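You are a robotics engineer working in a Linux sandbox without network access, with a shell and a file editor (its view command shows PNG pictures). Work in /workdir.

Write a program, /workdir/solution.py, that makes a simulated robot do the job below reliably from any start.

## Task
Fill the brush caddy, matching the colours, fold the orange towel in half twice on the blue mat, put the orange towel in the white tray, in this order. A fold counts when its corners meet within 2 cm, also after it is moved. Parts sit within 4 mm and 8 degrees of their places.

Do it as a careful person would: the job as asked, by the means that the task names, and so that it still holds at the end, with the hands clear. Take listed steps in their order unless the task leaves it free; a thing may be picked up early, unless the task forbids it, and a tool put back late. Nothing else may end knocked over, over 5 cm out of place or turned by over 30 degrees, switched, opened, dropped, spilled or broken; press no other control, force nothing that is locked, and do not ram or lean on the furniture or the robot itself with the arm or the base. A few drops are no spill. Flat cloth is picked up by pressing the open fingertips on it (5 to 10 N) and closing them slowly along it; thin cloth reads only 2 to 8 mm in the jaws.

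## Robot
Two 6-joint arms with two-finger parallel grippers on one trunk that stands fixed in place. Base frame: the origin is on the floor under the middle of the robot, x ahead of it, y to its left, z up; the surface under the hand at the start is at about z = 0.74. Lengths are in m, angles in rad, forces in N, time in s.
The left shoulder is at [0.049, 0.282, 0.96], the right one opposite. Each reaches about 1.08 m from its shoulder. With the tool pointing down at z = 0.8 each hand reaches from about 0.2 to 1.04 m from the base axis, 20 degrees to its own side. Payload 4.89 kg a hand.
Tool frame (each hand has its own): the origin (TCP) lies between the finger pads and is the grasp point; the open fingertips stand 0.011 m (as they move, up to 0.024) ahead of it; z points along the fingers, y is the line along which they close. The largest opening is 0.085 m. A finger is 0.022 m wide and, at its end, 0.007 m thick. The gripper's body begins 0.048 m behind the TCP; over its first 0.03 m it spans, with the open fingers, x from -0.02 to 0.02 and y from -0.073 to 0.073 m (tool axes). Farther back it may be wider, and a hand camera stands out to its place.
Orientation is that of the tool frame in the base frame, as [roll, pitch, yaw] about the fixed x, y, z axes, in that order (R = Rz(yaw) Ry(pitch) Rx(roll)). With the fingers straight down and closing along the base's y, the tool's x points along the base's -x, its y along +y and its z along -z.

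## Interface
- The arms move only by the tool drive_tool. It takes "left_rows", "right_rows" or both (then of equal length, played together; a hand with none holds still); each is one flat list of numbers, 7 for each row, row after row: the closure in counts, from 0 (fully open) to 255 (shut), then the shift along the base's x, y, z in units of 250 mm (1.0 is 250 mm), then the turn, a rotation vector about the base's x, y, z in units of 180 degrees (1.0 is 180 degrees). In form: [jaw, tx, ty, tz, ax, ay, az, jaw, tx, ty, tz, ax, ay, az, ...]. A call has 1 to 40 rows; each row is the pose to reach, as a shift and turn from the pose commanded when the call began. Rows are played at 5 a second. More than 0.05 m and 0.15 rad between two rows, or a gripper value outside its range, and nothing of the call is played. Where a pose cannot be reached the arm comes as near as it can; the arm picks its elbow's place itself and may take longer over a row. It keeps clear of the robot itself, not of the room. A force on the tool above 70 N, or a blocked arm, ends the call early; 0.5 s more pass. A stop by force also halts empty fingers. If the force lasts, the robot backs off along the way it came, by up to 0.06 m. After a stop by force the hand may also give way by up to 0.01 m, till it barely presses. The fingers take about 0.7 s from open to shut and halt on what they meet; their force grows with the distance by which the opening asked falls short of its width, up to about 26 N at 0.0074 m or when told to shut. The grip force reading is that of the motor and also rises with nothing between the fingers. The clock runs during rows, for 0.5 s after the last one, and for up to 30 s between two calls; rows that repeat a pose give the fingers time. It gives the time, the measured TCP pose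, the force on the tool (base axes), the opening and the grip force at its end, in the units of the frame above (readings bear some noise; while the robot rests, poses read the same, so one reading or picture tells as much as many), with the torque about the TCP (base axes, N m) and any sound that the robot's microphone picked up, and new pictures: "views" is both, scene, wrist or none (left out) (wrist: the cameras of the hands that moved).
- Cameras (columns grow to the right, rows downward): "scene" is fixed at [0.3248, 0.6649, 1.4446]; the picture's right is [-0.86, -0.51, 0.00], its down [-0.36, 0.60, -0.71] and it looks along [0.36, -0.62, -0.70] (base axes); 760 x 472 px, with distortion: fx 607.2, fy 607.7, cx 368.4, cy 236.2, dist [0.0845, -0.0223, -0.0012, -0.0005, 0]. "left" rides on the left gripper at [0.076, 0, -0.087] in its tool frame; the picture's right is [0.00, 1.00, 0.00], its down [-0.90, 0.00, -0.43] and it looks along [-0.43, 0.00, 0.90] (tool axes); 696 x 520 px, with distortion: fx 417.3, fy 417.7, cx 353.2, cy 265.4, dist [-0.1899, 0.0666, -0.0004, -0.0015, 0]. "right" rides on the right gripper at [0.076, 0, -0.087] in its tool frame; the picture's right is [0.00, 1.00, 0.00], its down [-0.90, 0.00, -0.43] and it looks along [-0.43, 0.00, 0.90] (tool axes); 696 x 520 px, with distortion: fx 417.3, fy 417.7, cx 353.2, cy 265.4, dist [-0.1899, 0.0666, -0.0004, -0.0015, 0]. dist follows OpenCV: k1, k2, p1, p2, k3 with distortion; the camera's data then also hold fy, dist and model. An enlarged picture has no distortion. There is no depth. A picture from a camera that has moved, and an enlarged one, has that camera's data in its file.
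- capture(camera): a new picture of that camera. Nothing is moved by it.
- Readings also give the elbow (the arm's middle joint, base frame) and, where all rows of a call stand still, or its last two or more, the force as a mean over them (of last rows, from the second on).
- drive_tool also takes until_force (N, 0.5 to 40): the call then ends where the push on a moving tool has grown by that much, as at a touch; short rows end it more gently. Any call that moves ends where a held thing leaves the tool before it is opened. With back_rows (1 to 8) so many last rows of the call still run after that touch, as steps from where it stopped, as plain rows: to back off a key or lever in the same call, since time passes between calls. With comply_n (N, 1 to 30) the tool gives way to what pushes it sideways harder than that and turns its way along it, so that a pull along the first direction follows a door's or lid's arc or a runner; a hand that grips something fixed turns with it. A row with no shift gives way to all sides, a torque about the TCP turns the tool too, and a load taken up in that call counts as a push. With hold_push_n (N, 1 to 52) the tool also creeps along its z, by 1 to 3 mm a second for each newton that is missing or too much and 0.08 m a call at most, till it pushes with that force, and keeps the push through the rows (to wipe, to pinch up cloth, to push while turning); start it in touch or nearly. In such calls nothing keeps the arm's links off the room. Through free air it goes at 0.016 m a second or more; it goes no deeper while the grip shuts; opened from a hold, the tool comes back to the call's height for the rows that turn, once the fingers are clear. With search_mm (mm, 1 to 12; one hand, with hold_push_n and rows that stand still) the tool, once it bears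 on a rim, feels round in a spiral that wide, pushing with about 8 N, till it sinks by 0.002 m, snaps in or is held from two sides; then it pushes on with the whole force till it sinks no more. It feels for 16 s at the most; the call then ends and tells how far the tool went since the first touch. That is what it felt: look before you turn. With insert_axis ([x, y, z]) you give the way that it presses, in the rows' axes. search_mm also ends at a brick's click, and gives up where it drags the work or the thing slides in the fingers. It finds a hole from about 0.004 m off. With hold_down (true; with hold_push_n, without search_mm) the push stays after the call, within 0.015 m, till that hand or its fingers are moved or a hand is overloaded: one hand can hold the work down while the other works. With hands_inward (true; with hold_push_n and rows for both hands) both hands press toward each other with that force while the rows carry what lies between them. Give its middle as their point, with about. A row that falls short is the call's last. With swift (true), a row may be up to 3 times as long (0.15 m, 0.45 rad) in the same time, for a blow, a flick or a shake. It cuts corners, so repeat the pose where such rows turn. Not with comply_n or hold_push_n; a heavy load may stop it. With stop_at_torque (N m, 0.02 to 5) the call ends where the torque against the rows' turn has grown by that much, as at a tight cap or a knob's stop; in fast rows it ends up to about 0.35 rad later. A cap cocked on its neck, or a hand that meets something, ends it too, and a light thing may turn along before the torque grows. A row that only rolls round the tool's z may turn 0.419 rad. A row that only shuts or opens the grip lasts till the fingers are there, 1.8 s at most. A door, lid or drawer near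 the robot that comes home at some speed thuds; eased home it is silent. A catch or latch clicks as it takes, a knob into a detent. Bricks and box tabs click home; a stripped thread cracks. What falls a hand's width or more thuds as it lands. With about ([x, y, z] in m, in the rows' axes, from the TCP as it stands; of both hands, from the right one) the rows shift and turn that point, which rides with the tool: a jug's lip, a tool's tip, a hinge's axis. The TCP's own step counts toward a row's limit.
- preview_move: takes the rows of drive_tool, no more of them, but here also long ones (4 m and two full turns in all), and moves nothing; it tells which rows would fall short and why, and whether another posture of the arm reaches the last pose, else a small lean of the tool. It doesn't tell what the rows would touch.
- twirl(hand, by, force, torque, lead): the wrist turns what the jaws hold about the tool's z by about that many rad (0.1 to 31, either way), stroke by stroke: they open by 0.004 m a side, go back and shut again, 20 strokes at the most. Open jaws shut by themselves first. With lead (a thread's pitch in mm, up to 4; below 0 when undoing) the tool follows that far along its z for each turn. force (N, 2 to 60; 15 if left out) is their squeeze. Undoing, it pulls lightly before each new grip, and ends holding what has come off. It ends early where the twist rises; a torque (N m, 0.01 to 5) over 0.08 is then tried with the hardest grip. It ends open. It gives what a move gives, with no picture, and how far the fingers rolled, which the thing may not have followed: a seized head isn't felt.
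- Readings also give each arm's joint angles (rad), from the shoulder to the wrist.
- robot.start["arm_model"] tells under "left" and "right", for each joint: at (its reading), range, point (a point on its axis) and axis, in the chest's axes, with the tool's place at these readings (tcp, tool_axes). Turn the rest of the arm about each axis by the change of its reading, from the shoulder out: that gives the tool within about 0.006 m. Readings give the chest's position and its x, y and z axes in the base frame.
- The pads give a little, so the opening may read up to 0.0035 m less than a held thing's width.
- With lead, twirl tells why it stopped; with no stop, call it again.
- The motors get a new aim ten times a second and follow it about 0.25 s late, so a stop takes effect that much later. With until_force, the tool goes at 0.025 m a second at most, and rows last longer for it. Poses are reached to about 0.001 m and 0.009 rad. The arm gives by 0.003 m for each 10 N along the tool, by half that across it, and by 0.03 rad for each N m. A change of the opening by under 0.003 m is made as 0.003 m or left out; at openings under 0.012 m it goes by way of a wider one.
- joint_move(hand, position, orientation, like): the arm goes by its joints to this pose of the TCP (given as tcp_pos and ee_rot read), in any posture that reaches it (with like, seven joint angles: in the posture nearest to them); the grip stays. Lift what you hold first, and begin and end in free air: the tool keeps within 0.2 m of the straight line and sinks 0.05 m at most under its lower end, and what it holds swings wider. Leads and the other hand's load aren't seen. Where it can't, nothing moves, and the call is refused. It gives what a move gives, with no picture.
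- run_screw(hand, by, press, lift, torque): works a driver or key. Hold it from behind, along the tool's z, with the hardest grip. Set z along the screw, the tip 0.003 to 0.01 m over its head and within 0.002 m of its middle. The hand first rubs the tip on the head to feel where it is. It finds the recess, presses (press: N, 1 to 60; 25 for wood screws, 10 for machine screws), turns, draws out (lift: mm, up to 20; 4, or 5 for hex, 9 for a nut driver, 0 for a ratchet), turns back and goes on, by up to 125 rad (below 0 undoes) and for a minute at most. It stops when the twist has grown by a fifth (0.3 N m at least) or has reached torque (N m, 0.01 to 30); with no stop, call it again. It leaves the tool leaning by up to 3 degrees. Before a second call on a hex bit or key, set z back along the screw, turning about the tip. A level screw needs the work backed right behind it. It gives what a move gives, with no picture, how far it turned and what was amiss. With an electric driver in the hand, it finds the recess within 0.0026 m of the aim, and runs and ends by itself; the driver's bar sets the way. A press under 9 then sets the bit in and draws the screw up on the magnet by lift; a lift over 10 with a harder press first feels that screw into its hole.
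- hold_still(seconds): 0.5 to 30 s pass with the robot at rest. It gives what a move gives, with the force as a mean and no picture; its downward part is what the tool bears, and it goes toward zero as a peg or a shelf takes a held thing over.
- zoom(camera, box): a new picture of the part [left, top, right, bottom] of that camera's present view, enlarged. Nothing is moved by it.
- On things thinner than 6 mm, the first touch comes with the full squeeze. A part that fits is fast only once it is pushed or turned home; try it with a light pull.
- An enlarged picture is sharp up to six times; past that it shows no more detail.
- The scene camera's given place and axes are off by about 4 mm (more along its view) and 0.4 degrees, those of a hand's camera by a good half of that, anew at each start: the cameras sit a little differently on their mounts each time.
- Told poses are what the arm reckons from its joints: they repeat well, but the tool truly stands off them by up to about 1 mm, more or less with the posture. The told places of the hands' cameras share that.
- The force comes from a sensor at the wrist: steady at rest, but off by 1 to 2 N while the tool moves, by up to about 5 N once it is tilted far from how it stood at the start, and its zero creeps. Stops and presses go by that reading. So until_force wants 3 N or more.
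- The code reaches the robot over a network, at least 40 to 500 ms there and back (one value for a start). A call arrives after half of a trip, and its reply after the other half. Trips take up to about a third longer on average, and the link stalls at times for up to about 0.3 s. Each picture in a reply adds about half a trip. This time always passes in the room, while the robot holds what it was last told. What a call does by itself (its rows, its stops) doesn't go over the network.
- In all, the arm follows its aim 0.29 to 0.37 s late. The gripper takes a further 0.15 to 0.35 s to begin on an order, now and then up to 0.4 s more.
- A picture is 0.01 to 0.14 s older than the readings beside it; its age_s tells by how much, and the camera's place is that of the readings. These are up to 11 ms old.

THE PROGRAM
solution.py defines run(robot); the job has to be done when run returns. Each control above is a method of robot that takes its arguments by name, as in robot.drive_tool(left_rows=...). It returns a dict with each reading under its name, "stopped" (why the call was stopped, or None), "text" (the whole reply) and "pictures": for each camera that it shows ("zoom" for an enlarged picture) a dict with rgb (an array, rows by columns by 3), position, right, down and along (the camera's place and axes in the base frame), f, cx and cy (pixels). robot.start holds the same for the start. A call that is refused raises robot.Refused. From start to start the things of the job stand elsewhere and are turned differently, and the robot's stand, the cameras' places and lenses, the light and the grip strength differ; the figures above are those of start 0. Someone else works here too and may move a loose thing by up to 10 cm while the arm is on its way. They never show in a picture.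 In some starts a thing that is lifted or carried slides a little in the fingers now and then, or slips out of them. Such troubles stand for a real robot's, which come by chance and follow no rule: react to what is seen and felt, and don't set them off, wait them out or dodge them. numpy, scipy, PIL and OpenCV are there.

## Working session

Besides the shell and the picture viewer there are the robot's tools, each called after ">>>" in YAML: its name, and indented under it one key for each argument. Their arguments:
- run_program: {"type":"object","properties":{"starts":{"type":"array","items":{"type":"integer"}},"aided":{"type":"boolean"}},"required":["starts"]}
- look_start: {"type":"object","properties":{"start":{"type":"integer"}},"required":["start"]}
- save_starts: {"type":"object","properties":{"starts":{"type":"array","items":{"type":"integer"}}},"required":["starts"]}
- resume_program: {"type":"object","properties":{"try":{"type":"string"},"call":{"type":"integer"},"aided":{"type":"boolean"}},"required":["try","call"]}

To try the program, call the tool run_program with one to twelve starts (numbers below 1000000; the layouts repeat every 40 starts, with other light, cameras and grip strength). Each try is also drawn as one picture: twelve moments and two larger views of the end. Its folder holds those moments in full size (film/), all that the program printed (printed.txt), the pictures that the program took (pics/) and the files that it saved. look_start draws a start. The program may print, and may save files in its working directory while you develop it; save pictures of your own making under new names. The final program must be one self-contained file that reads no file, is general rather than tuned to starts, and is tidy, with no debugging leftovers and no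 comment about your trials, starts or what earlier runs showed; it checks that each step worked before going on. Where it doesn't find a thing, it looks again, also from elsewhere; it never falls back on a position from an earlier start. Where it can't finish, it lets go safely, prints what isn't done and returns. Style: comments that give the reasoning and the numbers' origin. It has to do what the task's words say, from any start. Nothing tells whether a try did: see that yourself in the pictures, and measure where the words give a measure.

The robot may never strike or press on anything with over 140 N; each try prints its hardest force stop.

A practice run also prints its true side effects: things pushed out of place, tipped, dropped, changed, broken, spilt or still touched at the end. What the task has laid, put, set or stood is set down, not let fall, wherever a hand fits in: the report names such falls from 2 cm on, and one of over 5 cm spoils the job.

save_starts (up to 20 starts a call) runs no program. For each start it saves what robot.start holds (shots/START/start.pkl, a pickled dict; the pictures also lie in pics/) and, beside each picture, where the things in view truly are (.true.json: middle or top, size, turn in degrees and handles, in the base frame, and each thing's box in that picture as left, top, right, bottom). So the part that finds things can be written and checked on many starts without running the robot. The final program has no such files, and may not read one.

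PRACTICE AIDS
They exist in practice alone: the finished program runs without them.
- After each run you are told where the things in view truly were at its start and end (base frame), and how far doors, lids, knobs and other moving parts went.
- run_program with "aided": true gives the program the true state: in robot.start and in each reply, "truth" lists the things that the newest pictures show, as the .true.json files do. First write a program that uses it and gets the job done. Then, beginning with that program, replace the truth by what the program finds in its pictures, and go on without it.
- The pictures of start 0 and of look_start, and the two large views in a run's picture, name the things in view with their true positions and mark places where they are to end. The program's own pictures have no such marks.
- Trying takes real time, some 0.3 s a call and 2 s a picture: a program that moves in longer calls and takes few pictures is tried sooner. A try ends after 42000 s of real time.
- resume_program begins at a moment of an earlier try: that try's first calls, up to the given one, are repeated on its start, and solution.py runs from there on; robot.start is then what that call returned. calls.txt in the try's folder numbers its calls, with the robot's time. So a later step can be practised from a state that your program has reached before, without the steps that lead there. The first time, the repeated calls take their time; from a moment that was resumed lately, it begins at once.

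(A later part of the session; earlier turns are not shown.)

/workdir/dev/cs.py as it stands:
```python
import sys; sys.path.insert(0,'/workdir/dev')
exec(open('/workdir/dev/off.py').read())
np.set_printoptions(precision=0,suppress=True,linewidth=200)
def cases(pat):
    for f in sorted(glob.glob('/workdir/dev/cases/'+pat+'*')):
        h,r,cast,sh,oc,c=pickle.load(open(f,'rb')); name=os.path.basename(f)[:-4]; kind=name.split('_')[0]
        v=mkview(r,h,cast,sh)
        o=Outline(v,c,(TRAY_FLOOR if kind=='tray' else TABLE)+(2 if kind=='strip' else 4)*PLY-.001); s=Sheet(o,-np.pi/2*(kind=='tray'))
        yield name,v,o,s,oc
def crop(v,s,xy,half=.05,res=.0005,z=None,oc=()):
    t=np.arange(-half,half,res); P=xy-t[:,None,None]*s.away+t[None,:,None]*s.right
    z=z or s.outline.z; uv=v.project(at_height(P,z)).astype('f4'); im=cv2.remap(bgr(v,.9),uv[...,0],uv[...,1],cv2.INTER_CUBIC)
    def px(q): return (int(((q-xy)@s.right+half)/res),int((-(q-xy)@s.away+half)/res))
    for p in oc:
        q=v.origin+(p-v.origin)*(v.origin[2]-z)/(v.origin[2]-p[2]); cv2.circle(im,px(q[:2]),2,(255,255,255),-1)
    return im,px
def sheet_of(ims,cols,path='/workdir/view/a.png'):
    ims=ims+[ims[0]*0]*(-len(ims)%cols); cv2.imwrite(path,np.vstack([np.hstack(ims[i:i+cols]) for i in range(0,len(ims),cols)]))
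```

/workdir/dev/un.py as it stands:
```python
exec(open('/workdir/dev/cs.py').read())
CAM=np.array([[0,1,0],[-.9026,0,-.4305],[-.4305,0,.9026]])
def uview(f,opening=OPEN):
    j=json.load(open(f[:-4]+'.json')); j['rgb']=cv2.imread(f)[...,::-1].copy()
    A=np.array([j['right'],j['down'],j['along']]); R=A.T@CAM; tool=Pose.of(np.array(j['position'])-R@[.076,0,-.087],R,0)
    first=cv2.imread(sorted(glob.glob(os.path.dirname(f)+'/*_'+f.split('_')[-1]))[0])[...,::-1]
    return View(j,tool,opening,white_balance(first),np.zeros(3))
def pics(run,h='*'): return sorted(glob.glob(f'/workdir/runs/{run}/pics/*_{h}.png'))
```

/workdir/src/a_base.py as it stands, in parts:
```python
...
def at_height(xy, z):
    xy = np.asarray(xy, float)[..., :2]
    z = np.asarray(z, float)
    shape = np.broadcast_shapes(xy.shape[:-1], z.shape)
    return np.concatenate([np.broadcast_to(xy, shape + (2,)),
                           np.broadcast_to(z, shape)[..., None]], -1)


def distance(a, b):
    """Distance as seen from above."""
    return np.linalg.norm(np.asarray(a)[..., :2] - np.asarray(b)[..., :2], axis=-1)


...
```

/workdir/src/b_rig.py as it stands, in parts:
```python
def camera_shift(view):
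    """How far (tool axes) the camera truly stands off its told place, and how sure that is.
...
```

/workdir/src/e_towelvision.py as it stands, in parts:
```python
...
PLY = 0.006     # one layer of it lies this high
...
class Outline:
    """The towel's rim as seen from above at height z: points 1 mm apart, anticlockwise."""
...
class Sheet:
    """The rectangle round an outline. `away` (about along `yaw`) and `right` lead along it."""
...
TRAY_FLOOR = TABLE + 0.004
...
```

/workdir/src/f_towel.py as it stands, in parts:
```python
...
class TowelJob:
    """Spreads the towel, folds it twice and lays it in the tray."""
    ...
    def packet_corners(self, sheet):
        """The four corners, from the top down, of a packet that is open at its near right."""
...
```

>>> run_program:
  starts: [413,414,415,416,417,418,419,420,421,422,424,425]

```text
start 413: the program ran to its end; ended at 415 s after 165 calls; force stops 0; side effects: none; picture: runs/095_start413/film.png
truly, at the start (base frame, m): brush caddy middle [0.706, 0.104, 0.758], turned -137.0 degrees; red dauber brush middle [0.399, 0.042, 0.784], turned 170.0 degrees; green dauber brush middle [0.421, 0.101, 0.784], turned -76.0 degrees; yellow dauber brush middle [0.485, 0.267, 0.784], turned 8.0 degrees; black dauber brush middle [0.372, 0.194, 0.784], turned -10.0 degrees; teal bottle middle [0.562, 0.123, 0.79], turned -93.0 degrees; purple bottle middle [0.503, 0.157, 0.79], turned -21.0 degrees; orange towel middle [0.668, -0.162, 0.76], its own corners [[0.609, -0.073, 0.744], [0.593, -0.186, 0.743], [0.675, -0.294, 0.744], [0.639, -0.11, 0.785]], 30% lying open; blue mat top [0.595, -0.18, 0.74], turned 90.0 degrees; tray top [0.555, -0.53, 0.744], turned -90.0 degrees; white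 tray middle [0.555, -0.53, 0.755], turned -90.0 degrees
truly, at the end (base frame, m): brush caddy middle [0.706, 0.104, 0.758], turned -137.0 degrees; red dauber brush middle [0.728, 0.162, 0.792], turned -135.0 degrees; green dauber brush middle [0.687, 0.124, 0.792], turned -15.0 degrees; yellow dauber brush middle [0.647, 0.085, 0.792], turned 50.0 degrees; black dauber brush middle [0.725, 0.083, 0.792], turned -18.0 degrees; teal bottle middle [0.766, 0.122, 0.798], turned -63.0 degrees; purple bottle middle [0.685, 0.044, 0.798], turned 7.0 degrees; orange towel middle [0.547, -0.528, 0.756], its own corners [[0.494, -0.444, 0.769], [0.474, -0.451, 0.755], [0.479, -0.447, 0.751], [0.482, -0.452, 0.747]], 26% lying open; blue mat top [0.595, -0.18, 0.74], turned 90.0 degrees; tray top [0.555, -0.53, 0.744], turned -90.0 degrees; white tray middle [0.555, -0.53, 0.755], turned -90.0 degrees
Done: the caddy is filled and the folded towel lies in the tray.

start 414: the program ran to its end; ended at 361 s after 163 calls; force stops 0; side effects: none; picture: runs/095_start414/film.png
truly, at the start (base frame, m): brush caddy middle [0.689, 0.171, 0.758], turned 97.0 degrees; red dauber brush middle [0.451, 0.156, 0.784], turned 14.0 degrees; green dauber brush middle [0.576, 0.287, 0.784], turned -4.0 degrees; yellow dauber brush middle [0.556, 0.193, 0.784], turned 18.0 degrees; black dauber brush middle [0.403, 0.266, 0.784], turned 76.0 degrees; teal bottle middle [0.44, 0.37, 0.79], turned 111.0 degrees; purple bottle middle [0.594, 0.383, 0.79], turned 110.0 degrees; orange towel middle [0.651, -0.127, 0.759], its own corners [[0.578, -0.051, 0.743], [0.584, -0.17, 0.743], [0.677, -0.272, 0.743], [0.619, -0.039, 0.773]], 29% lying open; blue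 mat top [0.595, -0.08, 0.74], turned 90.0 degrees; tray top [0.555, -0.43, 0.744], turned -90.0 degrees; white tray middle [0.555, -0.43, 0.755], turned -90.0 degrees
truly, at the end (base frame, m): brush caddy middle [0.69, 0.17, 0.758], turned 97.0 degrees; red dauber brush middle [0.724, 0.117, 0.792], turned 22.0 degrees; green dauber brush middle [0.717, 0.173, 0.792], turned -50.0 degrees; yellow dauber brush middle [0.711, 0.228, 0.792], turned -13.0 degrees; black dauber brush middle [0.663, 0.166, 0.792], turned 100.0 degrees; teal bottle middle [0.668, 0.112, 0.798], turned 80.0 degrees; purple bottle middle [0.655, 0.223, 0.798], turned 78.0 degrees; orange towel middle [0.551, -0.419, 0.755], its own corners [[0.482, -0.352, 0.769], [0.466, -0.355, 0.758], [0.474, -0.348, 0.749], [0.484, -0.347, 0.747]], 26% lying open; blue mat top [0.595, -0.08, 0.74], turned 90.0 degrees; tray top [0.555, -0.43, 0.744], turned -90.0 degrees; white tray middle [0.555, -0.43, 0.755], turned -90.0 degrees
Done: the caddy is filled and the folded towel lies in the tray.

start 415: the program ran to its end; ended at 432 s after 174 calls; force stops 0; side effects: none; picture: runs/095_start415/film.png
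truly, at the start (base frame, m): brush caddy middle [0.671, 0.33, 0.758], turned 107.0 degrees; red dauber brush middle [0.544, 0.107, 0.784], turned -92.0 degrees; green dauber brush middle [0.565, 0.169, 0.784], turned -143.0 degrees; yellow dauber brush middle [0.454, 0.296, 0.784], turned -161.0 degrees; black dauber brush middle [0.51, 0.223, 0.784], turned -24.0 degrees; teal bottle middle [0.444, 0.194, 0.79], turned -174.0 degrees; purple bottle middle [0.661, 0.107, 0.79], turned -149.0 degrees; orange towel middle [0.73, -0.127, 0.76], its own corners [[0.662, -0.035, 0.743], [0.654, -0.153, 0.743], [0.748, -0.267, 0.743], [0.701, -0.095, 0.787]], 29% lying open; blue mat top [0.645, -0.13, 0.74], turned 90.0 degrees; tray top [0.605, -0.48, 0.744], turned -90.0 degrees; white tray middle [0.605, -0.48, 0.755], turned -90.0 degrees
truly, at the end (base frame, m): brush caddy middle [0.671, 0.331, 0.758], turned 107.0 degrees; red dauber brush middle [0.714, 0.285, 0.792], turned -37.0 degrees; green dauber brush middle [0.697, 0.339, 0.792], turned -164.0 degrees; yellow dauber brush middle [0.682, 0.393, 0.792], turned 168.0 degrees; black dauber brush middle [0.644, 0.322, 0.792], turned 5.0 degrees; teal bottle middle [0.661, 0.269, 0.798], turned 178.0 degrees; purple bottle middle [0.628, 0.376, 0.798], turned -145.0 degrees; orange towel middle [0.598, -0.477, 0.756], its own corners [[0.542, -0.399, 0.772], [0.526, -0.4, 0.758], [0.527, -0.398, 0.752], [0.528, -0.401, 0.747]], 26% lying open; blue mat top [0.645, -0.13, 0.74], turned 90.0 degrees; tray top [0.605, -0.48, 0.744], turned -90.0 degrees; white tray middle [0.605, -0.48, 0.755], turned -90.0 degrees
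stopped in row 5 (left hand): the held thing left the tool; the commanded pose is now the measured one; looking again
Done: the caddy is filled and the folded towel lies in the tray.

start 416: the program ran to its end; ended at 390 s after 173 calls; force stops 0; side effects: none; picture: runs/095_start416/film.png
truly, at the start (base frame, m): brush caddy middle [0.829, 0.141, 0.758], turned -81.0 degrees; red dauber brush middle [0.624, 0.354, 0.784], turned 154.0 degrees; green dauber brush middle [0.711, 0.254, 0.784], turned 159.0 degrees; yellow dauber brush middle [0.697, 0.153, 0.784], turned 42.0 degrees; black dauber brush middle [0.68, 0.338, 0.784], turned -162.0 degrees; teal bottle middle [0.614, 0.223, 0.79], turned -31.0 degrees; purple bottle middle [0.568, 0.163, 0.79], turned -85.0 degrees; orange towel middle [0.845, -0.115, 0.759], its own corners [[0.796, -0.014, 0.743], [0.762, -0.122, 0.743], [0.825, -0.258, 0.743], [0.844, -0.037, 0.775]], 32% lying open; blue mat top [0.745, -0.08, 0.74], turned 90.0 degrees; tray top [0.705, -0.43, 0.744], turned -90.0 degrees; white tray middle [0.705, -0.43, 0.755], turned -90.0 degrees
truly, at the end (base frame, m): brush caddy middle [0.829, 0.141, 0.758], turned -81.0 degrees; red dauber brush middle [0.793, 0.191, 0.792], turned 144.0 degrees; green dauber brush middle [0.801, 0.136, 0.792], turned 117.0 degrees; yellow dauber brush middle [0.81, 0.08, 0.792], turned 6.0 degrees; black dauber brush middle [0.857, 0.145, 0.792], turned -151.0 degrees; teal bottle middle [0.849, 0.2, 0.798], turned -74.0 degrees; purple bottle middle [0.867, 0.089, 0.798], turned -96.0 degrees; orange towel middle [0.699, -0.422, 0.755], its own corners [[0.633, -0.352, 0.769], [0.621, -0.35, 0.767], [0.623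, -0.349, 0.748], [0.637, -0.345, 0.747]], 27% lying open; blue mat top [0.745, -0.08, 0.74], turned 90.0 degrees; tray top [0.705, -0.43, 0.744], turned -90.0 degrees; white tray middle [0.705, -0.43, 0.755], turned -90.0 degrees
stopped in row 5 (left hand): the held thing left the tool; the commanded pose is now the measured one; looking again
Done: the caddy is filled and the folded towel lies in the tray.

start 417: the program ran to its end; ended at 387 s after 162 calls; force stops 0; side effects: none; picture: runs/095_start417/film.png
truly, at the start (base frame, m): brush caddy middle [0.811, 0.183, 0.758], turned -91.0 degrees; red dauber brush middle [0.487, 0.214, 0.784], turned 11.0 degrees; green dauber brush middle [0.612, 0.401, 0.784], turned -129.0 degrees; yellow dauber brush middle [0.54, 0.298, 0.784], turned 159.0 degrees; black dauber brush middle [0.517, 0.152, 0.784], turned 45.0 degrees; teal bottle middle [0.602, 0.286, 0.79], turned -19.0 degrees; purple bottle middle [0.558, 0.219, 0.79], turned 157.0 degrees; orange towel middle [0.709, -0.145, 0.76], its own corners [[0.638, -0.059, 0.744], [0.64, -0.178, 0.743], [0.721, -0.272, 0.743], [0.673, -0.106, 0.789]], 28% lying open; blue mat top [0.695, -0.08, 0.74], turned 90.0 degrees; tray top [0.655, -0.43, 0.744], turned -90.0 degrees
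truly, at the end (base frame, m): brush caddy middle [0.814, 0.185, 0.758], turned -92.0 degrees; red dauber brush middle [0.788, 0.242, 0.792], turned 22.0 degrees; green dauber brush middle [0.785, 0.185, 0.792], turned 168.0 degrees; yellow dauber brush middle [0.784, 0.131, 0.792], turned 117.0 degrees; black dauber brush middle [0.842, 0.184, 0.792], turned 38.0 degrees; teal bottle middle [0.844, 0.24, 0.798], turned -75.0 degrees; purple bottle middle [0.839, 0.127, 0.798], turned 130.0 degrees; orange towel middle [0.65, -0.417, 0.755], its own corners [[0.579, -0.353, 0.769], [0.565, -0.354, 0.76], [0.569, -0.347, 0.748], [0.579, -0.347, 0.747]], 27% lying open; blue mat top [0.695, -0.08, 0.74], turned 90.0 degrees; tray top [0.655, -0.43, 0.744], turned -90.0 degrees; white tray middle [0.655, -0.43, 0.755], turned -90.0 degrees
Done: the caddy is filled and the folded towel lies in the tray.

start 418: the program ran to its end; ended at 369 s after 163 calls; force stops 0; side effects: none; picture: runs/095_start418/film.png
truly, at the start (base frame, m): brush caddy middle [0.551, 0.066, 0.758], turned -11.0 degrees; red dauber brush middle [0.253, 0.104, 0.784], turned -151.0 degrees; green dauber brush middle [0.349, -0.036, 0.784], turned 87.0 degrees; yellow dauber brush middle [0.509, -0.052, 0.784], turned 176.0 degrees; black dauber brush middle [0.273, 0.017, 0.784], turned 76.0 degrees; teal bottle middle [0.288, -0.065, 0.79], turned 22.0 degrees; purple bottle middle [0.392, 0.109, 0.79], turned 157.0 degrees; orange towel middle [0.511, -0.35, 0.761], its own corners [[0.439, -0.264, 0.743], [0.442, -0.385, 0.743], [0.545, -0.486, 0.743], [0.47, -0.297, 0.789]], 27% lying open; blue mat top [0.445, -0.33, 0.74], turned 90.0 degrees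; tray top [0.405, -0.68, 0.744], turned -90.0 degrees; white tray middle [0.405, -0.68, 0.755], turned -90.0 degrees
truly, at the end (base frame, m): brush caddy middle [0.551, 0.067, 0.758], turned -11.0 degrees; red dauber brush middle [0.491, 0.049, 0.792], turned -134.0 degrees; green dauber brush middle [0.546, 0.039, 0.792], turned 70.0 degrees; yellow dauber brush middle [0.6, 0.028, 0.792], turned -173.0 degrees; black dauber brush middle [0.556, 0.095, 0.792], turned 41.0 degrees; teal bottle middle [0.501, 0.105, 0.798], turned 29.0 degrees; purple bottle middle [0.611, 0.084, 0.798], turned 145.0 degrees; orange towel middle [0.406, -0.668, 0.756], its own corners [[0.33, -0.608, 0.771], [0.319, -0.607, 0.754], [0.324, -0.6, 0.748], [0.334, -0.601, 0.747]], 27% lying open; blue mat top [0.445, -0.33, 0.74], turned 90.0 degrees; tray top [0.405, -0.68, 0.744], turned -90.0 degrees; white tray middle [0.405, -0.68, 0.755], turned -90.0 degrees
Done: the caddy is filled and the folded towel lies in the tray.

start 419: the program ran to its end; ended at 377 s after 161 calls; force stops 0; side effects: none; picture: runs/095_start419/film.png
truly, at the start (base frame, m): brush caddy middle [0.954, 0.263, 0.758], turned -68.0 degrees; red dauber brush middle [0.818, 0.292, 0.784], turned -59.0 degrees; green dauber brush middle [0.653, 0.427, 0.784], turned -142.0 degrees; yellow dauber brush middle [0.579, 0.403, 0.784], turned 146.0 degrees; black dauber brush middle [0.584, 0.178, 0.784], turned -13.0 degrees; teal bottle middle [0.661, 0.302, 0.79], turned -35.0 degrees; purple bottle middle [0.568, 0.121, 0.79], turned 54.0 degrees; orange towel middle [0.828, -0.055, 0.759], its own corners [[0.791, 0.052, 0.743], [0.748, -0.054, 0.743], [0.788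, -0.191, 0.743], [0.848, 0.03, 0.769]], 30% lying open; blue mat top [0.795, -0.08, 0.74], turned 90.0 degrees; tray top [0.755, -0.43, 0.744], turned -90.0 degrees; white tray middle [0.755, -0.43, 0.755], turned -90.0 degrees
truly, at the end (base frame, m): brush caddy middle [0.957, 0.268, 0.758], turned -68.0 degrees; red dauber brush middle [0.91, 0.309, 0.792], turned -57.0 degrees; green dauber brush middle [0.93, 0.256, 0.792], turned 171.0 degrees; yellow dauber brush middle [0.951, 0.205, 0.792], turned 94.0 degrees; black dauber brush middle [0.983, 0.278, 0.792], turned 101.0 degrees; teal bottle middle [0.962, 0.33, 0.798], turned -48.0 degrees; purple bottle middle [1.004, 0.227, 0.798], turned 130.0 degrees; orange towel middle [0.749, -0.421, 0.756], its own corners [[0.681, -0.352, 0.77], [0.671, -0.351, 0.767], [0.673, -0.345, 0.749], [0.683, -0.35, 0.747]], 27% lying open; blue mat top [0.795, -0.08, 0.74], turned 90.0 degrees; tray top [0.755, -0.43, 0.744], turned -90.0 degrees; white tray middle [0.755, -0.43, 0.755], turned -90.0 degrees
Done: the caddy is filled and the folded towel lies in the tray.

start 420: the program ran to its end; ended at 442 s after 185 calls; force stops 0; side effects: none; picture: runs/095_start420/film.png
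truly, at the start (base frame, m): brush caddy middle [0.874, 0.219, 0.758], turned 52.0 degrees; red dauber brush middle [0.708, 0.107, 0.784], turned -123.0 degrees; green dauber brush middle [0.565, 0.353, 0.784], turned 138.0 degrees; yellow dauber brush middle [0.628, 0.115, 0.784], turned 22.0 degrees; black dauber brush middle [0.591, 0.286, 0.784], turned -5.0 degrees; teal bottle middle [0.644, 0.199, 0.79], turned -16.0 degrees; purple bottle middle [0.716, 0.194, 0.79], turned 24.0 degrees; orange towel middle [0.753, -0.167, 0.76], its own corners [[0.72, -0.059, 0.743], [0.671, -0.166, 0.743], [0.691, -0.285, 0.745], [0.773, -0.085, 0.771]], 29% lying open; blue mat top [0.745, -0.13, 0.74], turned 90.0 degrees; tray top [0.705, -0.48, 0.744], turned -90.0 degrees; white tray middle [0.705, -0.48, 0.755], turned -90.0 degrees
truly, at the end (base frame, m): brush caddy middle [0.874, 0.218, 0.758], turned 52.0 degrees; red dauber brush middle [0.861, 0.157, 0.792], turned -116.0 degrees; green dauber brush middle [0.895, 0.201, 0.792], turned -164.0 degrees; yellow dauber brush middle [0.931, 0.245, 0.792], turned 90.0 degrees; black dauber brush middle [0.852, 0.235, 0.792], turned -27.0 degrees; teal bottle middle [0.817, 0.192, 0.798], turned 11.0 degrees; purple bottle middle [0.887, 0.28, 0.798], turned 51.0 degrees; orange towel middle [0.701, -0.47, 0.756], its own corners [[0.635, -0.403, 0.771], [0.622, -0.404, 0.757], [0.622, -0.395, 0.75], [0.63, -0.397, 0.747]], 27% lying open; blue mat top [0.745, -0.13, 0.74], turned 90.0 degrees; tray top [0.705, -0.48, 0.744], turned -90.0 degrees; white tray middle [0.705, -0.48, 0.755], turned -90.0 degrees
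Done: the caddy is filled and the folded towel lies in the tray.

start 421: the program ran to its end; ended at 407 s after 185 calls; force stops 0; side effects: none; picture: runs/095_start421/film.png
truly, at the start (base frame, m): brush caddy middle [0.779, 0.148, 0.758], turned 103.0 degrees; red dauber brush middle [0.706, 0.307, 0.784], turned -38.0 degrees; green dauber brush middle [0.575, 0.182, 0.784], turned 166.0 degrees; yellow dauber brush middle [0.718, 0.404, 0.784], turned -123.0 degrees; black dauber brush middle [0.581, 0.421, 0.784], turned 110.0 degrees; teal bottle middle [0.837, 0.325, 0.79], turned -163.0 degrees; purple bottle middle [0.652, 0.151, 0.79], turned 22.0 degrees; orange towel middle [0.832, -0.15, 0.76], its own corners [[0.763, -0.07, 0.743], [0.765, -0.19, 0.743], [0.846, -0.282, 0.743], [0.805, -0.067, 0.774]], 28% lying open; blue mat top [0.795, -0.08, 0.74], turned 90.0 degrees; tray top [0.755, -0.43, 0.744], turned -90.0 degrees
truly, at the end (base frame, m): brush caddy middle [0.779, 0.149, 0.758], turned 103.0 degrees; red dauber brush middle [0.819, 0.1, 0.792], turned -51.0 degrees; green dauber brush middle [0.805, 0.155, 0.792], turned 137.0 degrees; yellow dauber brush middle [0.793, 0.211, 0.792], turned -171.0 degrees; black dauber brush middle [0.751, 0.142, 0.792], turned 117.0 degrees; teal bottle middle [0.764, 0.088, 0.798], turned 173.0 degrees; purple bottle middle [0.739, 0.197, 0.798], turned 16.0 degrees; orange towel middle [0.752, -0.417, 0.756], its own corners [[0.685, -0.353, 0.771], [0.67, -0.356, 0.758], [0.674, -0.341, 0.752], [0.678, -0.343, 0.747]], 27% lying open; blue mat top [0.795, -0.08, 0.74], turned 90.0 degrees; tray top [0.755, -0.43, 0.744], turned -90.0 degrees; white tray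 middle [0.755, -0.43, 0.755], turned -90.0 degrees
Done: the caddy is filled and the folded towel lies in the tray.

start 422: the program ran to its end; ended at 381 s after 161 calls; force stops 0; side effects: none; picture: runs/095_start422/film.png
truly, at the start (base frame, m): brush caddy middle [0.839, 0.147, 0.758], turned 55.0 degrees; red dauber brush middle [0.586, 0.222, 0.784], turned -59.0 degrees; green dauber brush middle [0.6, 0.275, 0.784], turned -179.0 degrees; yellow dauber brush middle [0.777, 0.288, 0.784], turned -39.0 degrees; black dauber brush middle [0.52, 0.282, 0.784], turned 22.0 degrees; teal bottle middle [0.717, 0.325, 0.79], turned 38.0 degrees; purple bottle middle [0.652, 0.43, 0.79], turned -142.0 degrees; orange towel middle [0.659, -0.094, 0.759], its own corners [[0.612, 0.005, 0.743], [0.579, -0.113, 0.743], [0.637, -0.237, 0.743], [0.663, -0.001, 0.761]], 29% lying open; blue mat top [0.695, -0.08, 0.74], turned 90.0 degrees; tray top [0.655, -0.43, 0.744], turned -90.0 degrees; white tray middle [0.655, -0.43, 0.755], turned -90.0 degrees
truly, at the end (base frame, m): brush caddy middle [0.839, 0.147, 0.758], turned 55.0 degrees; red dauber brush middle [0.83, 0.084, 0.792], turned -5.0 degrees; green dauber brush middle [0.862, 0.131, 0.792], turned -132.0 degrees; yellow dauber brush middle [0.895, 0.177, 0.792], turned 1.0 degrees; black dauber brush middle [0.815, 0.163, 0.792], turned 9.0 degrees; teal bottle middle [0.784, 0.117, 0.798], turned -34.0 degrees; purple bottle middle [0.848, 0.209, 0.798], turned -135.0 degrees; orange towel middle [0.646, -0.421, 0.755], its own corners [[0.581, -0.349, 0.769], [0.567, -0.347, 0.766], [0.57, -0.345, 0.75], [0.581, -0.346, 0.747]], 26% lying open; blue mat top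 [0.695, -0.08, 0.74], turned 90.0 degrees; tray top [0.655, -0.43, 0.744], turned -90.0 degrees; white tray middle [0.655, -0.43, 0.755], turned -90.0 degrees
Done: the caddy is filled and the folded towel lies in the tray.

start 424: the program ran to its end; ended at 491 s after 212 calls; force stops 0; side effects: none; picture: runs/095_start424/film.png
truly, at the start (base frame, m): brush caddy middle [0.658, 0.176, 0.758], turned -158.0 degrees; red dauber brush middle [0.283, 0.305, 0.784], turned 27.0 degrees; green dauber brush middle [0.508, 0.326, 0.784], turned -70.0 degrees; yellow dauber brush middle [0.446, 0.383, 0.784], turned -158.0 degrees; black dauber brush middle [0.469, 0.191, 0.784], turned 98.0 degrees; teal bottle middle [0.341, 0.176, 0.79], turned 31.0 degrees; purple bottle middle [0.407, 0.192, 0.79], turned 118.0 degrees; orange towel middle [0.537, -0.148, 0.759], its own corners [[0.467, -0.062, 0.743], [0.464, -0.181, 0.743], [0.552, -0.294, 0.743], [0.519, -0.065, 0.776]], 31% lying open; blue mat top [0.495, -0.08, 0.74], turned 90.0 degrees; tray top [0.455, -0.43, 0.744], turned -90.0 degrees
truly, at the end (base frame, m): brush caddy middle [0.657, 0.176, 0.758], turned -158.0 degrees; red dauber brush middle [0.698, 0.224, 0.792], turned 37.0 degrees; green dauber brush middle [0.647, 0.202, 0.792], turned -62.0 degrees; yellow dauber brush middle [0.594, 0.181, 0.792], turned -154.0 degrees; black dauber brush middle [0.668, 0.15, 0.792], turned 63.0 degrees; teal bottle middle [0.719, 0.172, 0.798], turned 28.0 degrees; purple bottle middle [0.616, 0.129, 0.798], turned 130.0 degrees; orange towel middle [0.452, -0.421, 0.756], its own corners [[0.382, -0.355, 0.77], [0.369, -0.354, 0.756], [0.374, -0.351, 0.748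], [0.385, -0.347, 0.747]], 26% lying open; blue mat top [0.495, -0.08, 0.74], turned 90.0 degrees; tray top [0.455, -0.43, 0.744], turned -90.0 degrees; white tray middle [0.455, -0.43, 0.755], turned -90.0 degrees
the hands would meet; looking again
Done: the caddy is filled and the folded towel lies in the tray.

start 425: the program ran to its end; ended at 785 s after 321 calls; force stops 0; side effects: none; picture: runs/095_start425/film.png
truly, at the start (base frame, m): brush caddy middle [0.654, 0.191, 0.758], turned -91.0 degrees; red dauber brush middle [0.467, 0.21, 0.784], turned 21.0 degrees; green dauber brush middle [0.501, 0.351, 0.784], turned -109.0 degrees; yellow dauber brush middle [0.548, 0.271, 0.784], turned 163.0 degrees; black dauber brush middle [0.392, 0.152, 0.784], turned -94.0 degrees; teal bottle middle [0.472, 0.153, 0.79], turned -170.0 degrees; purple bottle middle [0.458, 0.418, 0.79], turned -54.0 degrees; orange towel middle [0.565, -0.071, 0.759], its own corners [[0.498, 0.011, 0.743], [0.495, -0.107, 0.743], [0.579, -0.218, 0.743], [0.539, 0.02, 0.769]], 29% lying open; blue mat top [0.595, -0.08, 0.74], turned 90.0 degrees; tray top [0.555, -0.43, 0.744], turned -90.0 degrees; white tray middle [0.555, -0.43, 0.755], turned -90.0 degrees
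truly, at the end (base frame, m): brush caddy middle [0.65, 0.19, 0.758], turned -92.0 degrees; red dauber brush middle [0.624, 0.248, 0.792], turned 46.0 degrees; green dauber brush middle [0.621, 0.19, 0.792], turned -168.0 degrees; yellow dauber brush middle [0.621, 0.134, 0.792], turned 112.0 degrees; black dauber brush middle [0.677, 0.19, 0.792], turned -57.0 degrees; teal bottle middle [0.679, 0.244, 0.798], turned 179.0 degrees; purple bottle middle [0.677, 0.133, 0.798], turned -102.0 degrees; orange towel middle [0.55, -0.422, 0.755], its own corners [[0.482, -0.351, 0.765], [0.49, -0.345, 0.747], [0.476, -0.349, 0.747], [0.474, -0.35, 0.753]], 27% lying open; blue mat top [0.595, -0.08, 0.74], turned 90.0 degrees; tray top [0.555, -0.43, 0.744], turned -90.0 degrees; white tray middle [0.555, -0.43, 0.755], turned -90.0 degrees
the folded towel is out of shape; opening the towel again
Done: the caddy is filled and the folded towel lies in the tray.
```

```bash
cd /workdir && cat > dev/s87.py <<'E'
import numpy as np
from scipy.spatial.distance import pdist
np.set_printoptions(precision=1,suppress=True,linewidth=200)
C={
400:[[0.582,-0.349],[0.569,-0.345],[0.576,-0.342],[0.584,-0.348]],
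401:[[0.434,-0.404],[0.417,-0.409],[0.424,-0.403],[0.433,-0.401]],
402:[[0.536,-0.403],[0.519,-0.403],[0.523,-0.402],[0.532,-0.402]],
403:[[0.584,-0.352],[0.571,-0.347],[0.574,-0.342],[0.586,-0.344]],
404:[[0.633,-0.351],[0.617,-0.352],[0.619,-0.348],[0.628,-0.35]],
405:[[0.381,-0.354],[0.366,-0.356],[0.37,-0.348],[0.38,-0.347]],
406:[[0.636,-0.403],[0.62,-0.404],[0.624,-0.4],[0.636,-0.403]],
409:[[0.587,-0.349],[0.572,-0.349],[0.572,-0.349],[0.583,-0.348]],
410:[[0.59,-0.35],[0.576,-0.352],[0.576,-0.347],[0.586,-0.351]],
411:[[0.488,-0.652],[0.471,-0.654],[0.475,-0.641],[0.479,-0.643]],
412:[[0.578,-0.355],[0.567,-0.351],[0.57,-0.349],[0.582,-0.35]],
413:[[0.494,-0.444],[0.474,-0.451],[0.479,-0.447],[0.482,-0.452]],
414:[[0.482,-0.352],[0.466,-0.355],[0.474,-0.348],[0.484,-0.347]],
415:[[0.542,-0.399],[0.526,-0.4],[0.527,-0.398],[0.528,-0.401]],
416:[[0.633,-0.352],[0.621,-0.35],[0.623,-0.349],[0.637,-0.345]],
417:[[0.579,-0.353],[0.565,-0.354],[0.569,-0.347],[0.579,-0.347]],
418:[[0.33,-0.608],[0.319,-0.607],[0.324,-0.6],[0.334,-0.601]],
419:[[0.681,-0.352],[0.671,-0.351],[0.673,-0.345],[0.683,-0.35]],
420:[[0.635,-0.403],[0.622,-0.404],[0.622,-0.395],[0.63,-0.397]],
421:[[0.685,-0.353],[0.67,-0.356],[0.674,-0.341],[0.678,-0.343]],
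422:[[0.581,-0.349],[0.567,-0.347],[0.57,-0.345],[0.581,-0.346]],
424:[[0.382,-0.355],[0.369,-0.354],[0.374,-0.351],[0.385,-0.347]],
425:[[0.482,-0.351],[0.474,-0.35],[0.476,-0.349],[0.49,-0.345]]}
for k,c in C.items():
    c=1000*np.array(c); print(k,'%.1f'%pdist(c).max(),(c[1:]-c[0]).ravel())
A=np.array([(np.array(c)[1:]-c[0]).ravel() for c in C.values()])*1000; print(A.mean(0),A.std(0))
E
python3 dev/s87.py; sed -n '/^class Sheet/,$p' src/e_towelvision.py; ls runs/095_start413/pics | grep png | tail -12
```

```text
400 15.3 [-13.   4.  -6.   7.   2.   1.]
401 17.9 [-17.  -5. -10.   1.  -1.   3.]
402 17.0 [-17.   0. -13.   1.  -4.   1.]
403 15.3 [-13.   5. -10.  10.   2.   8.]
404 16.0 [-16.  -1. -14.   3.  -5.   1.]
405 16.6 [-15.  -2. -11.   6.  -1.   7.]
406 16.0 [-16.  -1. -12.   3.   0.   0.]
409 15.0 [-15.   0. -15.   0.  -4.   1.]
410 14.3 [-14.  -2. -14.   3.  -4.  -1.]
411 17.1 [-17.  -2. -13.  11.  -9.   9.]
412 15.0 [-11.   4.  -8.   6.   4.   5.]
413 21.2 [-20.  -7. -15.  -3. -12.  -8.]
414 19.7 [-16.  -3.  -8.   4.   2.   5.]
415 16.0 [-16.  -1. -15.   1. -14.  -2.]
416 16.8 [-12.   2. -10.   3.   4.   7.]
417 15.7 [-14.  -1. -10.   6.   0.   6.]
418 16.2 [-11.   1.  -6.   8.   4.   7.]
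419 12.0 [-10.   1.  -8.   7.   2.   2.]
420 15.3 [-13.  -1. -13.   8.  -5.   6.]
421 16.3 [-15.  -3. -11.  12.  -7.  10.]
422 14.1 [-14.   2. -11.   4.   0.   3.]
424 17.5 [-13.   1.  -8.   4.   3.   8.]
425 16.8 [-8.  1. -6.  2.  8.  6.]
[-14.2  -0.3 -10.7   4.7  -1.5   3.7] [2.6 2.8 2.9 3.6 5.3 4.1]
class Sheet:
    """The rectangle round an outline. `away` (about along `yaw`) and `right` lead along it."""

    def __init__(self, outline, yaw=0.0):
        centre, _, angle = cv2.minAreaRect(np.float32(1000 * outline.xy))
        self.outline, self.centre = outline, np.array(centre) / 1000
        self.away = heading(yaw + wrap(4 * (np.radians(angle) - yaw)) / 4)
        self.right = -left_of(self.away)
        self.depth, self.width = (np.ptp(outline.xy @ side) for side in (self.away, self.right))
        self.fill = outline.area / (self.depth * self.width)

    def place(self, from_near, from_left):
        return (self.centre + (from_near - self.depth / 2) * self.away
                + (from_left - self.width / 2) * self.right)

    def has_size(self, folds):
        """Is it a rectangle of the size that so many folds give?"""
        depth, width = [(SIDE, SIDE), (SIDE / 2, SIDE), (SIDE / 2, SIDE / 2)][folds]
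        return (-0.02 < self.depth - depth < 0.03 and -0.02 < self.width - width < 0.03
                and self.fill > 0.88)

    def is_plain(self):
        """Is its face free of hems, as a flap that is turned back would show them?"""
        places = self.place(np.arange(0.03, self.depth - 0.025, 0.001)[:, None, None],
                            np.arange(0.03, self.width - 0.035, 0.001)[:, None])
        slope = np.hypot(*np.gradient(ndimage.gaussian_filter(self.outline.tone(places), 0.7)))
        return np.percentile(slope, 99.5) < 0.11    # the grain gives 0.05 a mm, a hem 0.2

    def top_corner(self, side):
        """The top ply's near corner on this side (1: right, -1: left), and how far other plies
        stand out beyond it, to the near side and to this side."""
        outline, out = self.outline, side * self.right
        ways = [(-self.away, out), (out, -self.away)]
        top = self.place(0.015, self.width / 2) + (self.width / 2 - 0.015) * out

        def inside(way, beside):
            return top - 0.04 * way - 0.018 * beside

        for way, beside in 2 * ways:
            top = top + (outline.top_edge(inside(way, beside), way) - 0.04) * way
        if min(hem_step(outline, top, -way, -beside, 0.03) for way, beside in ways) < 0.06:
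            raise Failed("a corner of the towel is tucked under")
        return top, *((outline.rim(inside(way, beside), way, -PLY) - top) @ way
                      for way, beside in ways)


# The tray, measured in pictures from above: a square with a thin white rim.
TRAY_HALF = 0.1155      # to the middle of the rim
TRAY_RIM = TABLE + 0.03
TRAY_FLOOR = TABLE + 0.004


class Tray:
    """Where the tray stands."""

    def __init__(self, xy, yaw):
        self.xy, self.yaw = np.array(xy), float(yaw)

    def gap(self, xy):
        """How far outside the rim these places lie (below 0: inside)."""
        return np.abs(turned(xy - self.xy, -self.yaw)).max(-1) - TRAY_HALF

    def rim_score(self, view):
        """How much of the rim shows as a line that is brighter than both its sides (0 to 1)."""
        out = heading(self.yaw + np.arange(4) * np.pi / 2)[:, None]
        rim = self.xy + TRAY_HALF * (out + np.linspace(-0.85, 0.85, 30)[:, None] * left_of(out))
        points = at_height([rim, rim + 0.005 * out, rim - 0.005 * out], TRAY_RIM)
        on, outside, inside = view.sample(view.log, points).mean(-1)
        shown = view.sample(view.free * (view.sat < 0.3), points).min(0)
        ridge = ramp(on - np.maximum(outside, inside), 0, 0.15)
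        return (ridge * shown).sum() / max(shown.sum(), 50)


def find_tray(view, near, reach):
    """The tray within `reach` of `near` and how well its rim fits, from 0 to 1."""
    grid = Grid(near, reach + TRAY_HALF, 0.0015)
    places = at_height(grid.xy, TRAY_RIM)
    bright = view.sample(view.log.mean(2), places)
    shown = ndimage.minimum_filter(view.sample(view.free * (view.sat < 0.3), places), 7)
    ridge = np.max([bright - np.maximum(np.roll(bright, 3, axis), np.roll(bright, -3, axis))
                    for axis in (0, 1)], 0)
    trials, cells = [], Grid(np.zeros(2), 1.3 * TRAY_HALF, grid.step).xy
    for yaw in np.radians(np.arange(-30, 31, 2)):
        template = 1.0 * (np.abs(Tray((0, 0), yaw).gap(cells)) < 0.0025)
        xy, score = grid.best(grid.match(ramp(ridge, 0, 0.15) * shown, template))
        trials.append((score, *xy, yaw))
    place, score = climb(lambda place: Tray(place[:2], place[2]).rim_score(view),
                         max(trials)[1:], [0.002, 0.002, 0.02], 3)
    return Tray(place[:2], place[2]), score


153_left.png
153_right.png
154_left.png
154_right.png
160_right.png
167_right.png
170_left.png
180_right.png
183_right.png
184_right.png
200_right.png
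201_right.png
```

```bash
cd /workdir && cat >> dev/s87.py <<'E'
if __name__=='__main__':
    import itertools
    A=A[:-1]; rng=np.random.default_rng(0); S=rng.multivariate_normal(A.mean(0),np.cov(A.T)*1.2,40000); R=[]
    for a,b,c in itertools.product((0,1,2,3),(-2,-1,0,1,2),(0,2,3,4,5)):
        P=np.concatenate([np.zeros((len(S),1,2)),S.reshape(-1,3,2)],1); P[:,[1,3],0]+=a; P[:,:2,0]+=b; P[:,:2,1]+=c
        g=np.linalg.norm(P[:,:,None]-P[:,None],axis=-1).max((1,2)); R.append((100*(g>20).mean(),100*(g>18.5).mean(),g.mean(),a,b,c))
    print(np.array(sorted(R)[:5])); print(np.array([r for r in R if r[4]==0 and r[3] in(0,2) and r[5] in (0,3,4)]))
E
python3 dev/s87.py | tail -11
cat > dev/s88.py <<'E'
exec(open('/workdir/dev/un.py').read())
import io,contextlib
with contextlib.redirect_stdout(io.StringIO()): import s87
np.set_printoptions(precision=0); ims=[]
for k,oc in s87.C.items():
    run=os.path.basename(glob.glob(f'/workdir/runs/09[35-9]_start{k}')[-1]); P=pics(run,'right')
    sh,_=max((camera_shift(uview(f)) for f in P[:2]),key=lambda a:a[1])
    def V(f):
        v=uview(f); v.origin=v.origin+v.tool.rot@sh; return v
    oc=np.array(oc); v,w=V(P[-2]),V(P[-1]); o=Outline(v,oc[0]+[.065,-.07],TRAY_FLOOR+4*PLY-.001); s=Sheet(o,-np.pi/2)
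    class R: 
        look=lambda *a:w; reaching=lambda *a:None
    J=TowelJob.__new__(TowelJob); J.rig=R(); J.carried=True; J.rise=lambda *a:None
    e=np.array(J.packet_corners(s)); print(k,'true %.1f est %.1f'%(1e3*spatial.distance.pdist(oc).max(),1e3*spatial.distance.pdist(e).max()),1e3*(oc[1:]-oc[0]).ravel(),'err',1e3*(e-oc).ravel())
    if k in (413,414,415,419):
        for u in (v,w):
            im,px=crop(u,s,e[0],.04,.0002,oc=at_height(oc,[.77,.757,.749,.747]))
            if u is v: [cv2.circle(im,px(q),4,(0,255,0),1) for q in e]
            ims.append(im)
sheet_of(ims[::2]+ims[1::2],4)
E
python3 dev/s88.py
```

```text
[[ 5.1 12.2 15.8  2.   2.   3. ]
 [ 5.1 12.1 15.7  2.   2.   4. ]
 [ 5.2 12.5 15.9  2.   2.   2. ]
 [ 5.2 12.4 15.7  3.   2.   4. ]
 [ 5.2 12.5 15.8  3.   2.   3. ]]
[[11.2 22.9 16.8  0.   0.   0. ]
 [ 9.2 19.9 16.5  0.   0.   3. ]
 [ 9.1 19.7 16.5  0.   0.   4. ]
 [ 9.  17.7 16.3  2.   0.   0. ]
 [ 7.  14.6 15.8  2.   0.   3. ]
 [ 6.9 14.4 15.8  2.   0.   4. ]]
400 true 15.3 est 18.5 [-13.   4.  -6.   7.   2.   1.] err [-2. -2. -1. -6. -1.  0.  0.  6.]
401 true 17.9 est 15.6 [-17.  -5. -10.   1.  -1.   3.] err [-2. -2. -0.  2. -2.  1. -2. -0.]
402 true 17.0 est 14.9 [-17.   0. -13.   1.  -4.   1.] err [-2. -2.  0. -3. -2.  1. -2.  1.]
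403 true 15.3 est 16.1 [-13.   5. -10.  10.   2.   8.] err [-2. -1. -1. -6. -2.  0. -5.  2.]
404 true 16.0 est 15.8 [-16.  -1. -14.   3.  -5.   1.] err [-1. -1. -1. -0. -1. -1. -1.  1.]
405 true 16.6 est 14.7 [-15.  -2. -11.   6.  -1.   7.] err [-1. -0. -0.  1. -2.  1. -3.  1.]
406 true 16.0 est 15.6 [-16.  -1. -12.   3.   0.   0.] err [-2. -2. -1. -1. -1.  1. -4.  4.]
409 true 15.0 est 14.8 [-15.   0. -15.   0.  -4.   1.] err [-2. -1. -2. -1. -2.  1. -4. -0.]
410 true 14.3 est 15.1 [-14.  -2. -14.   3.  -4.  -1.] err [-1. -0. -0.  2. -1.  1. -2.  4.]
411 true 17.1 est 17.2 [-17.  -2. -13.  11.  -9.   9.] err [ 1. -0.  1.  2.  0. -1.  5.  1.]
412 true 15.0 est 15.7 [-11.   4.  -8.   6.   4.   5.] err [-0. -2.  0. -7. -1.  1. -3.  3.]
413 true 21.2 est 16.3 [-20.  -7. -15.  -3. -12.  -8.] err [-3. -3.  0.  6. -1. -1.  5.  3.]
414 true 19.7 est 16.3 [-16.  -3.  -8.   4.   2.   5.] err [ 0. -1.  2.  1. -1.  1. -2.  0.]
415 true 16.0 est 15.6 [-16.  -1. -15.   1. -14.  -2.] err [-2.  1. -2.  3. -1.  0.  7.  2.]
416 true 16.8 est 13.3 [-12.   2. -10.   3.   4.   7.] err [-1. -1. -2. -4. -3.  2. -8. -2.]
417 true 15.7 est 14.5 [-14.  -1. -10.   6.   0.   6.] err [-1. -1.  0. -0. -1.  1. -2.  1.]
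418 true 16.2 est 16.8 [-11.   1.  -6.   8.   4.   7.] err [-2. -1. -1. -3. -2. -1. -3.  1.]
419 true 12.0 est 15.9 [-10.   1.  -8.   7.   2.   2.] err [-1. -2. -2. -3. -2.  1. -3.  7.]
420 true 15.3 est 15.6 [-13.  -1. -13.   8.  -5.   6.] err [ 1.  1.  0.  2.  0. -0.  1.  2.]
421 true 16.3 est 16.7 [-15.  -3. -11.  12.  -7.  10.] err [0. 1. 2. 3. 1. 0. 6. 2.]
422 true 14.1 est 14.7 [-14.   2. -11.   4.   0.   3.] err [-1.  0. -2. -2. -1.  0. -3.  1.]
424 true 17.5 est 18.5 [-13.   1.  -8.   4.   3.   8.] err [-2. -1.  0. -3. -3.  0. -1.  2.]
425 true 16.8 est 15.2 [-8.  1. -6.  2.  8.  6.] err [-2. -1. -3. -2. -2.  1. -4. -3.]
```

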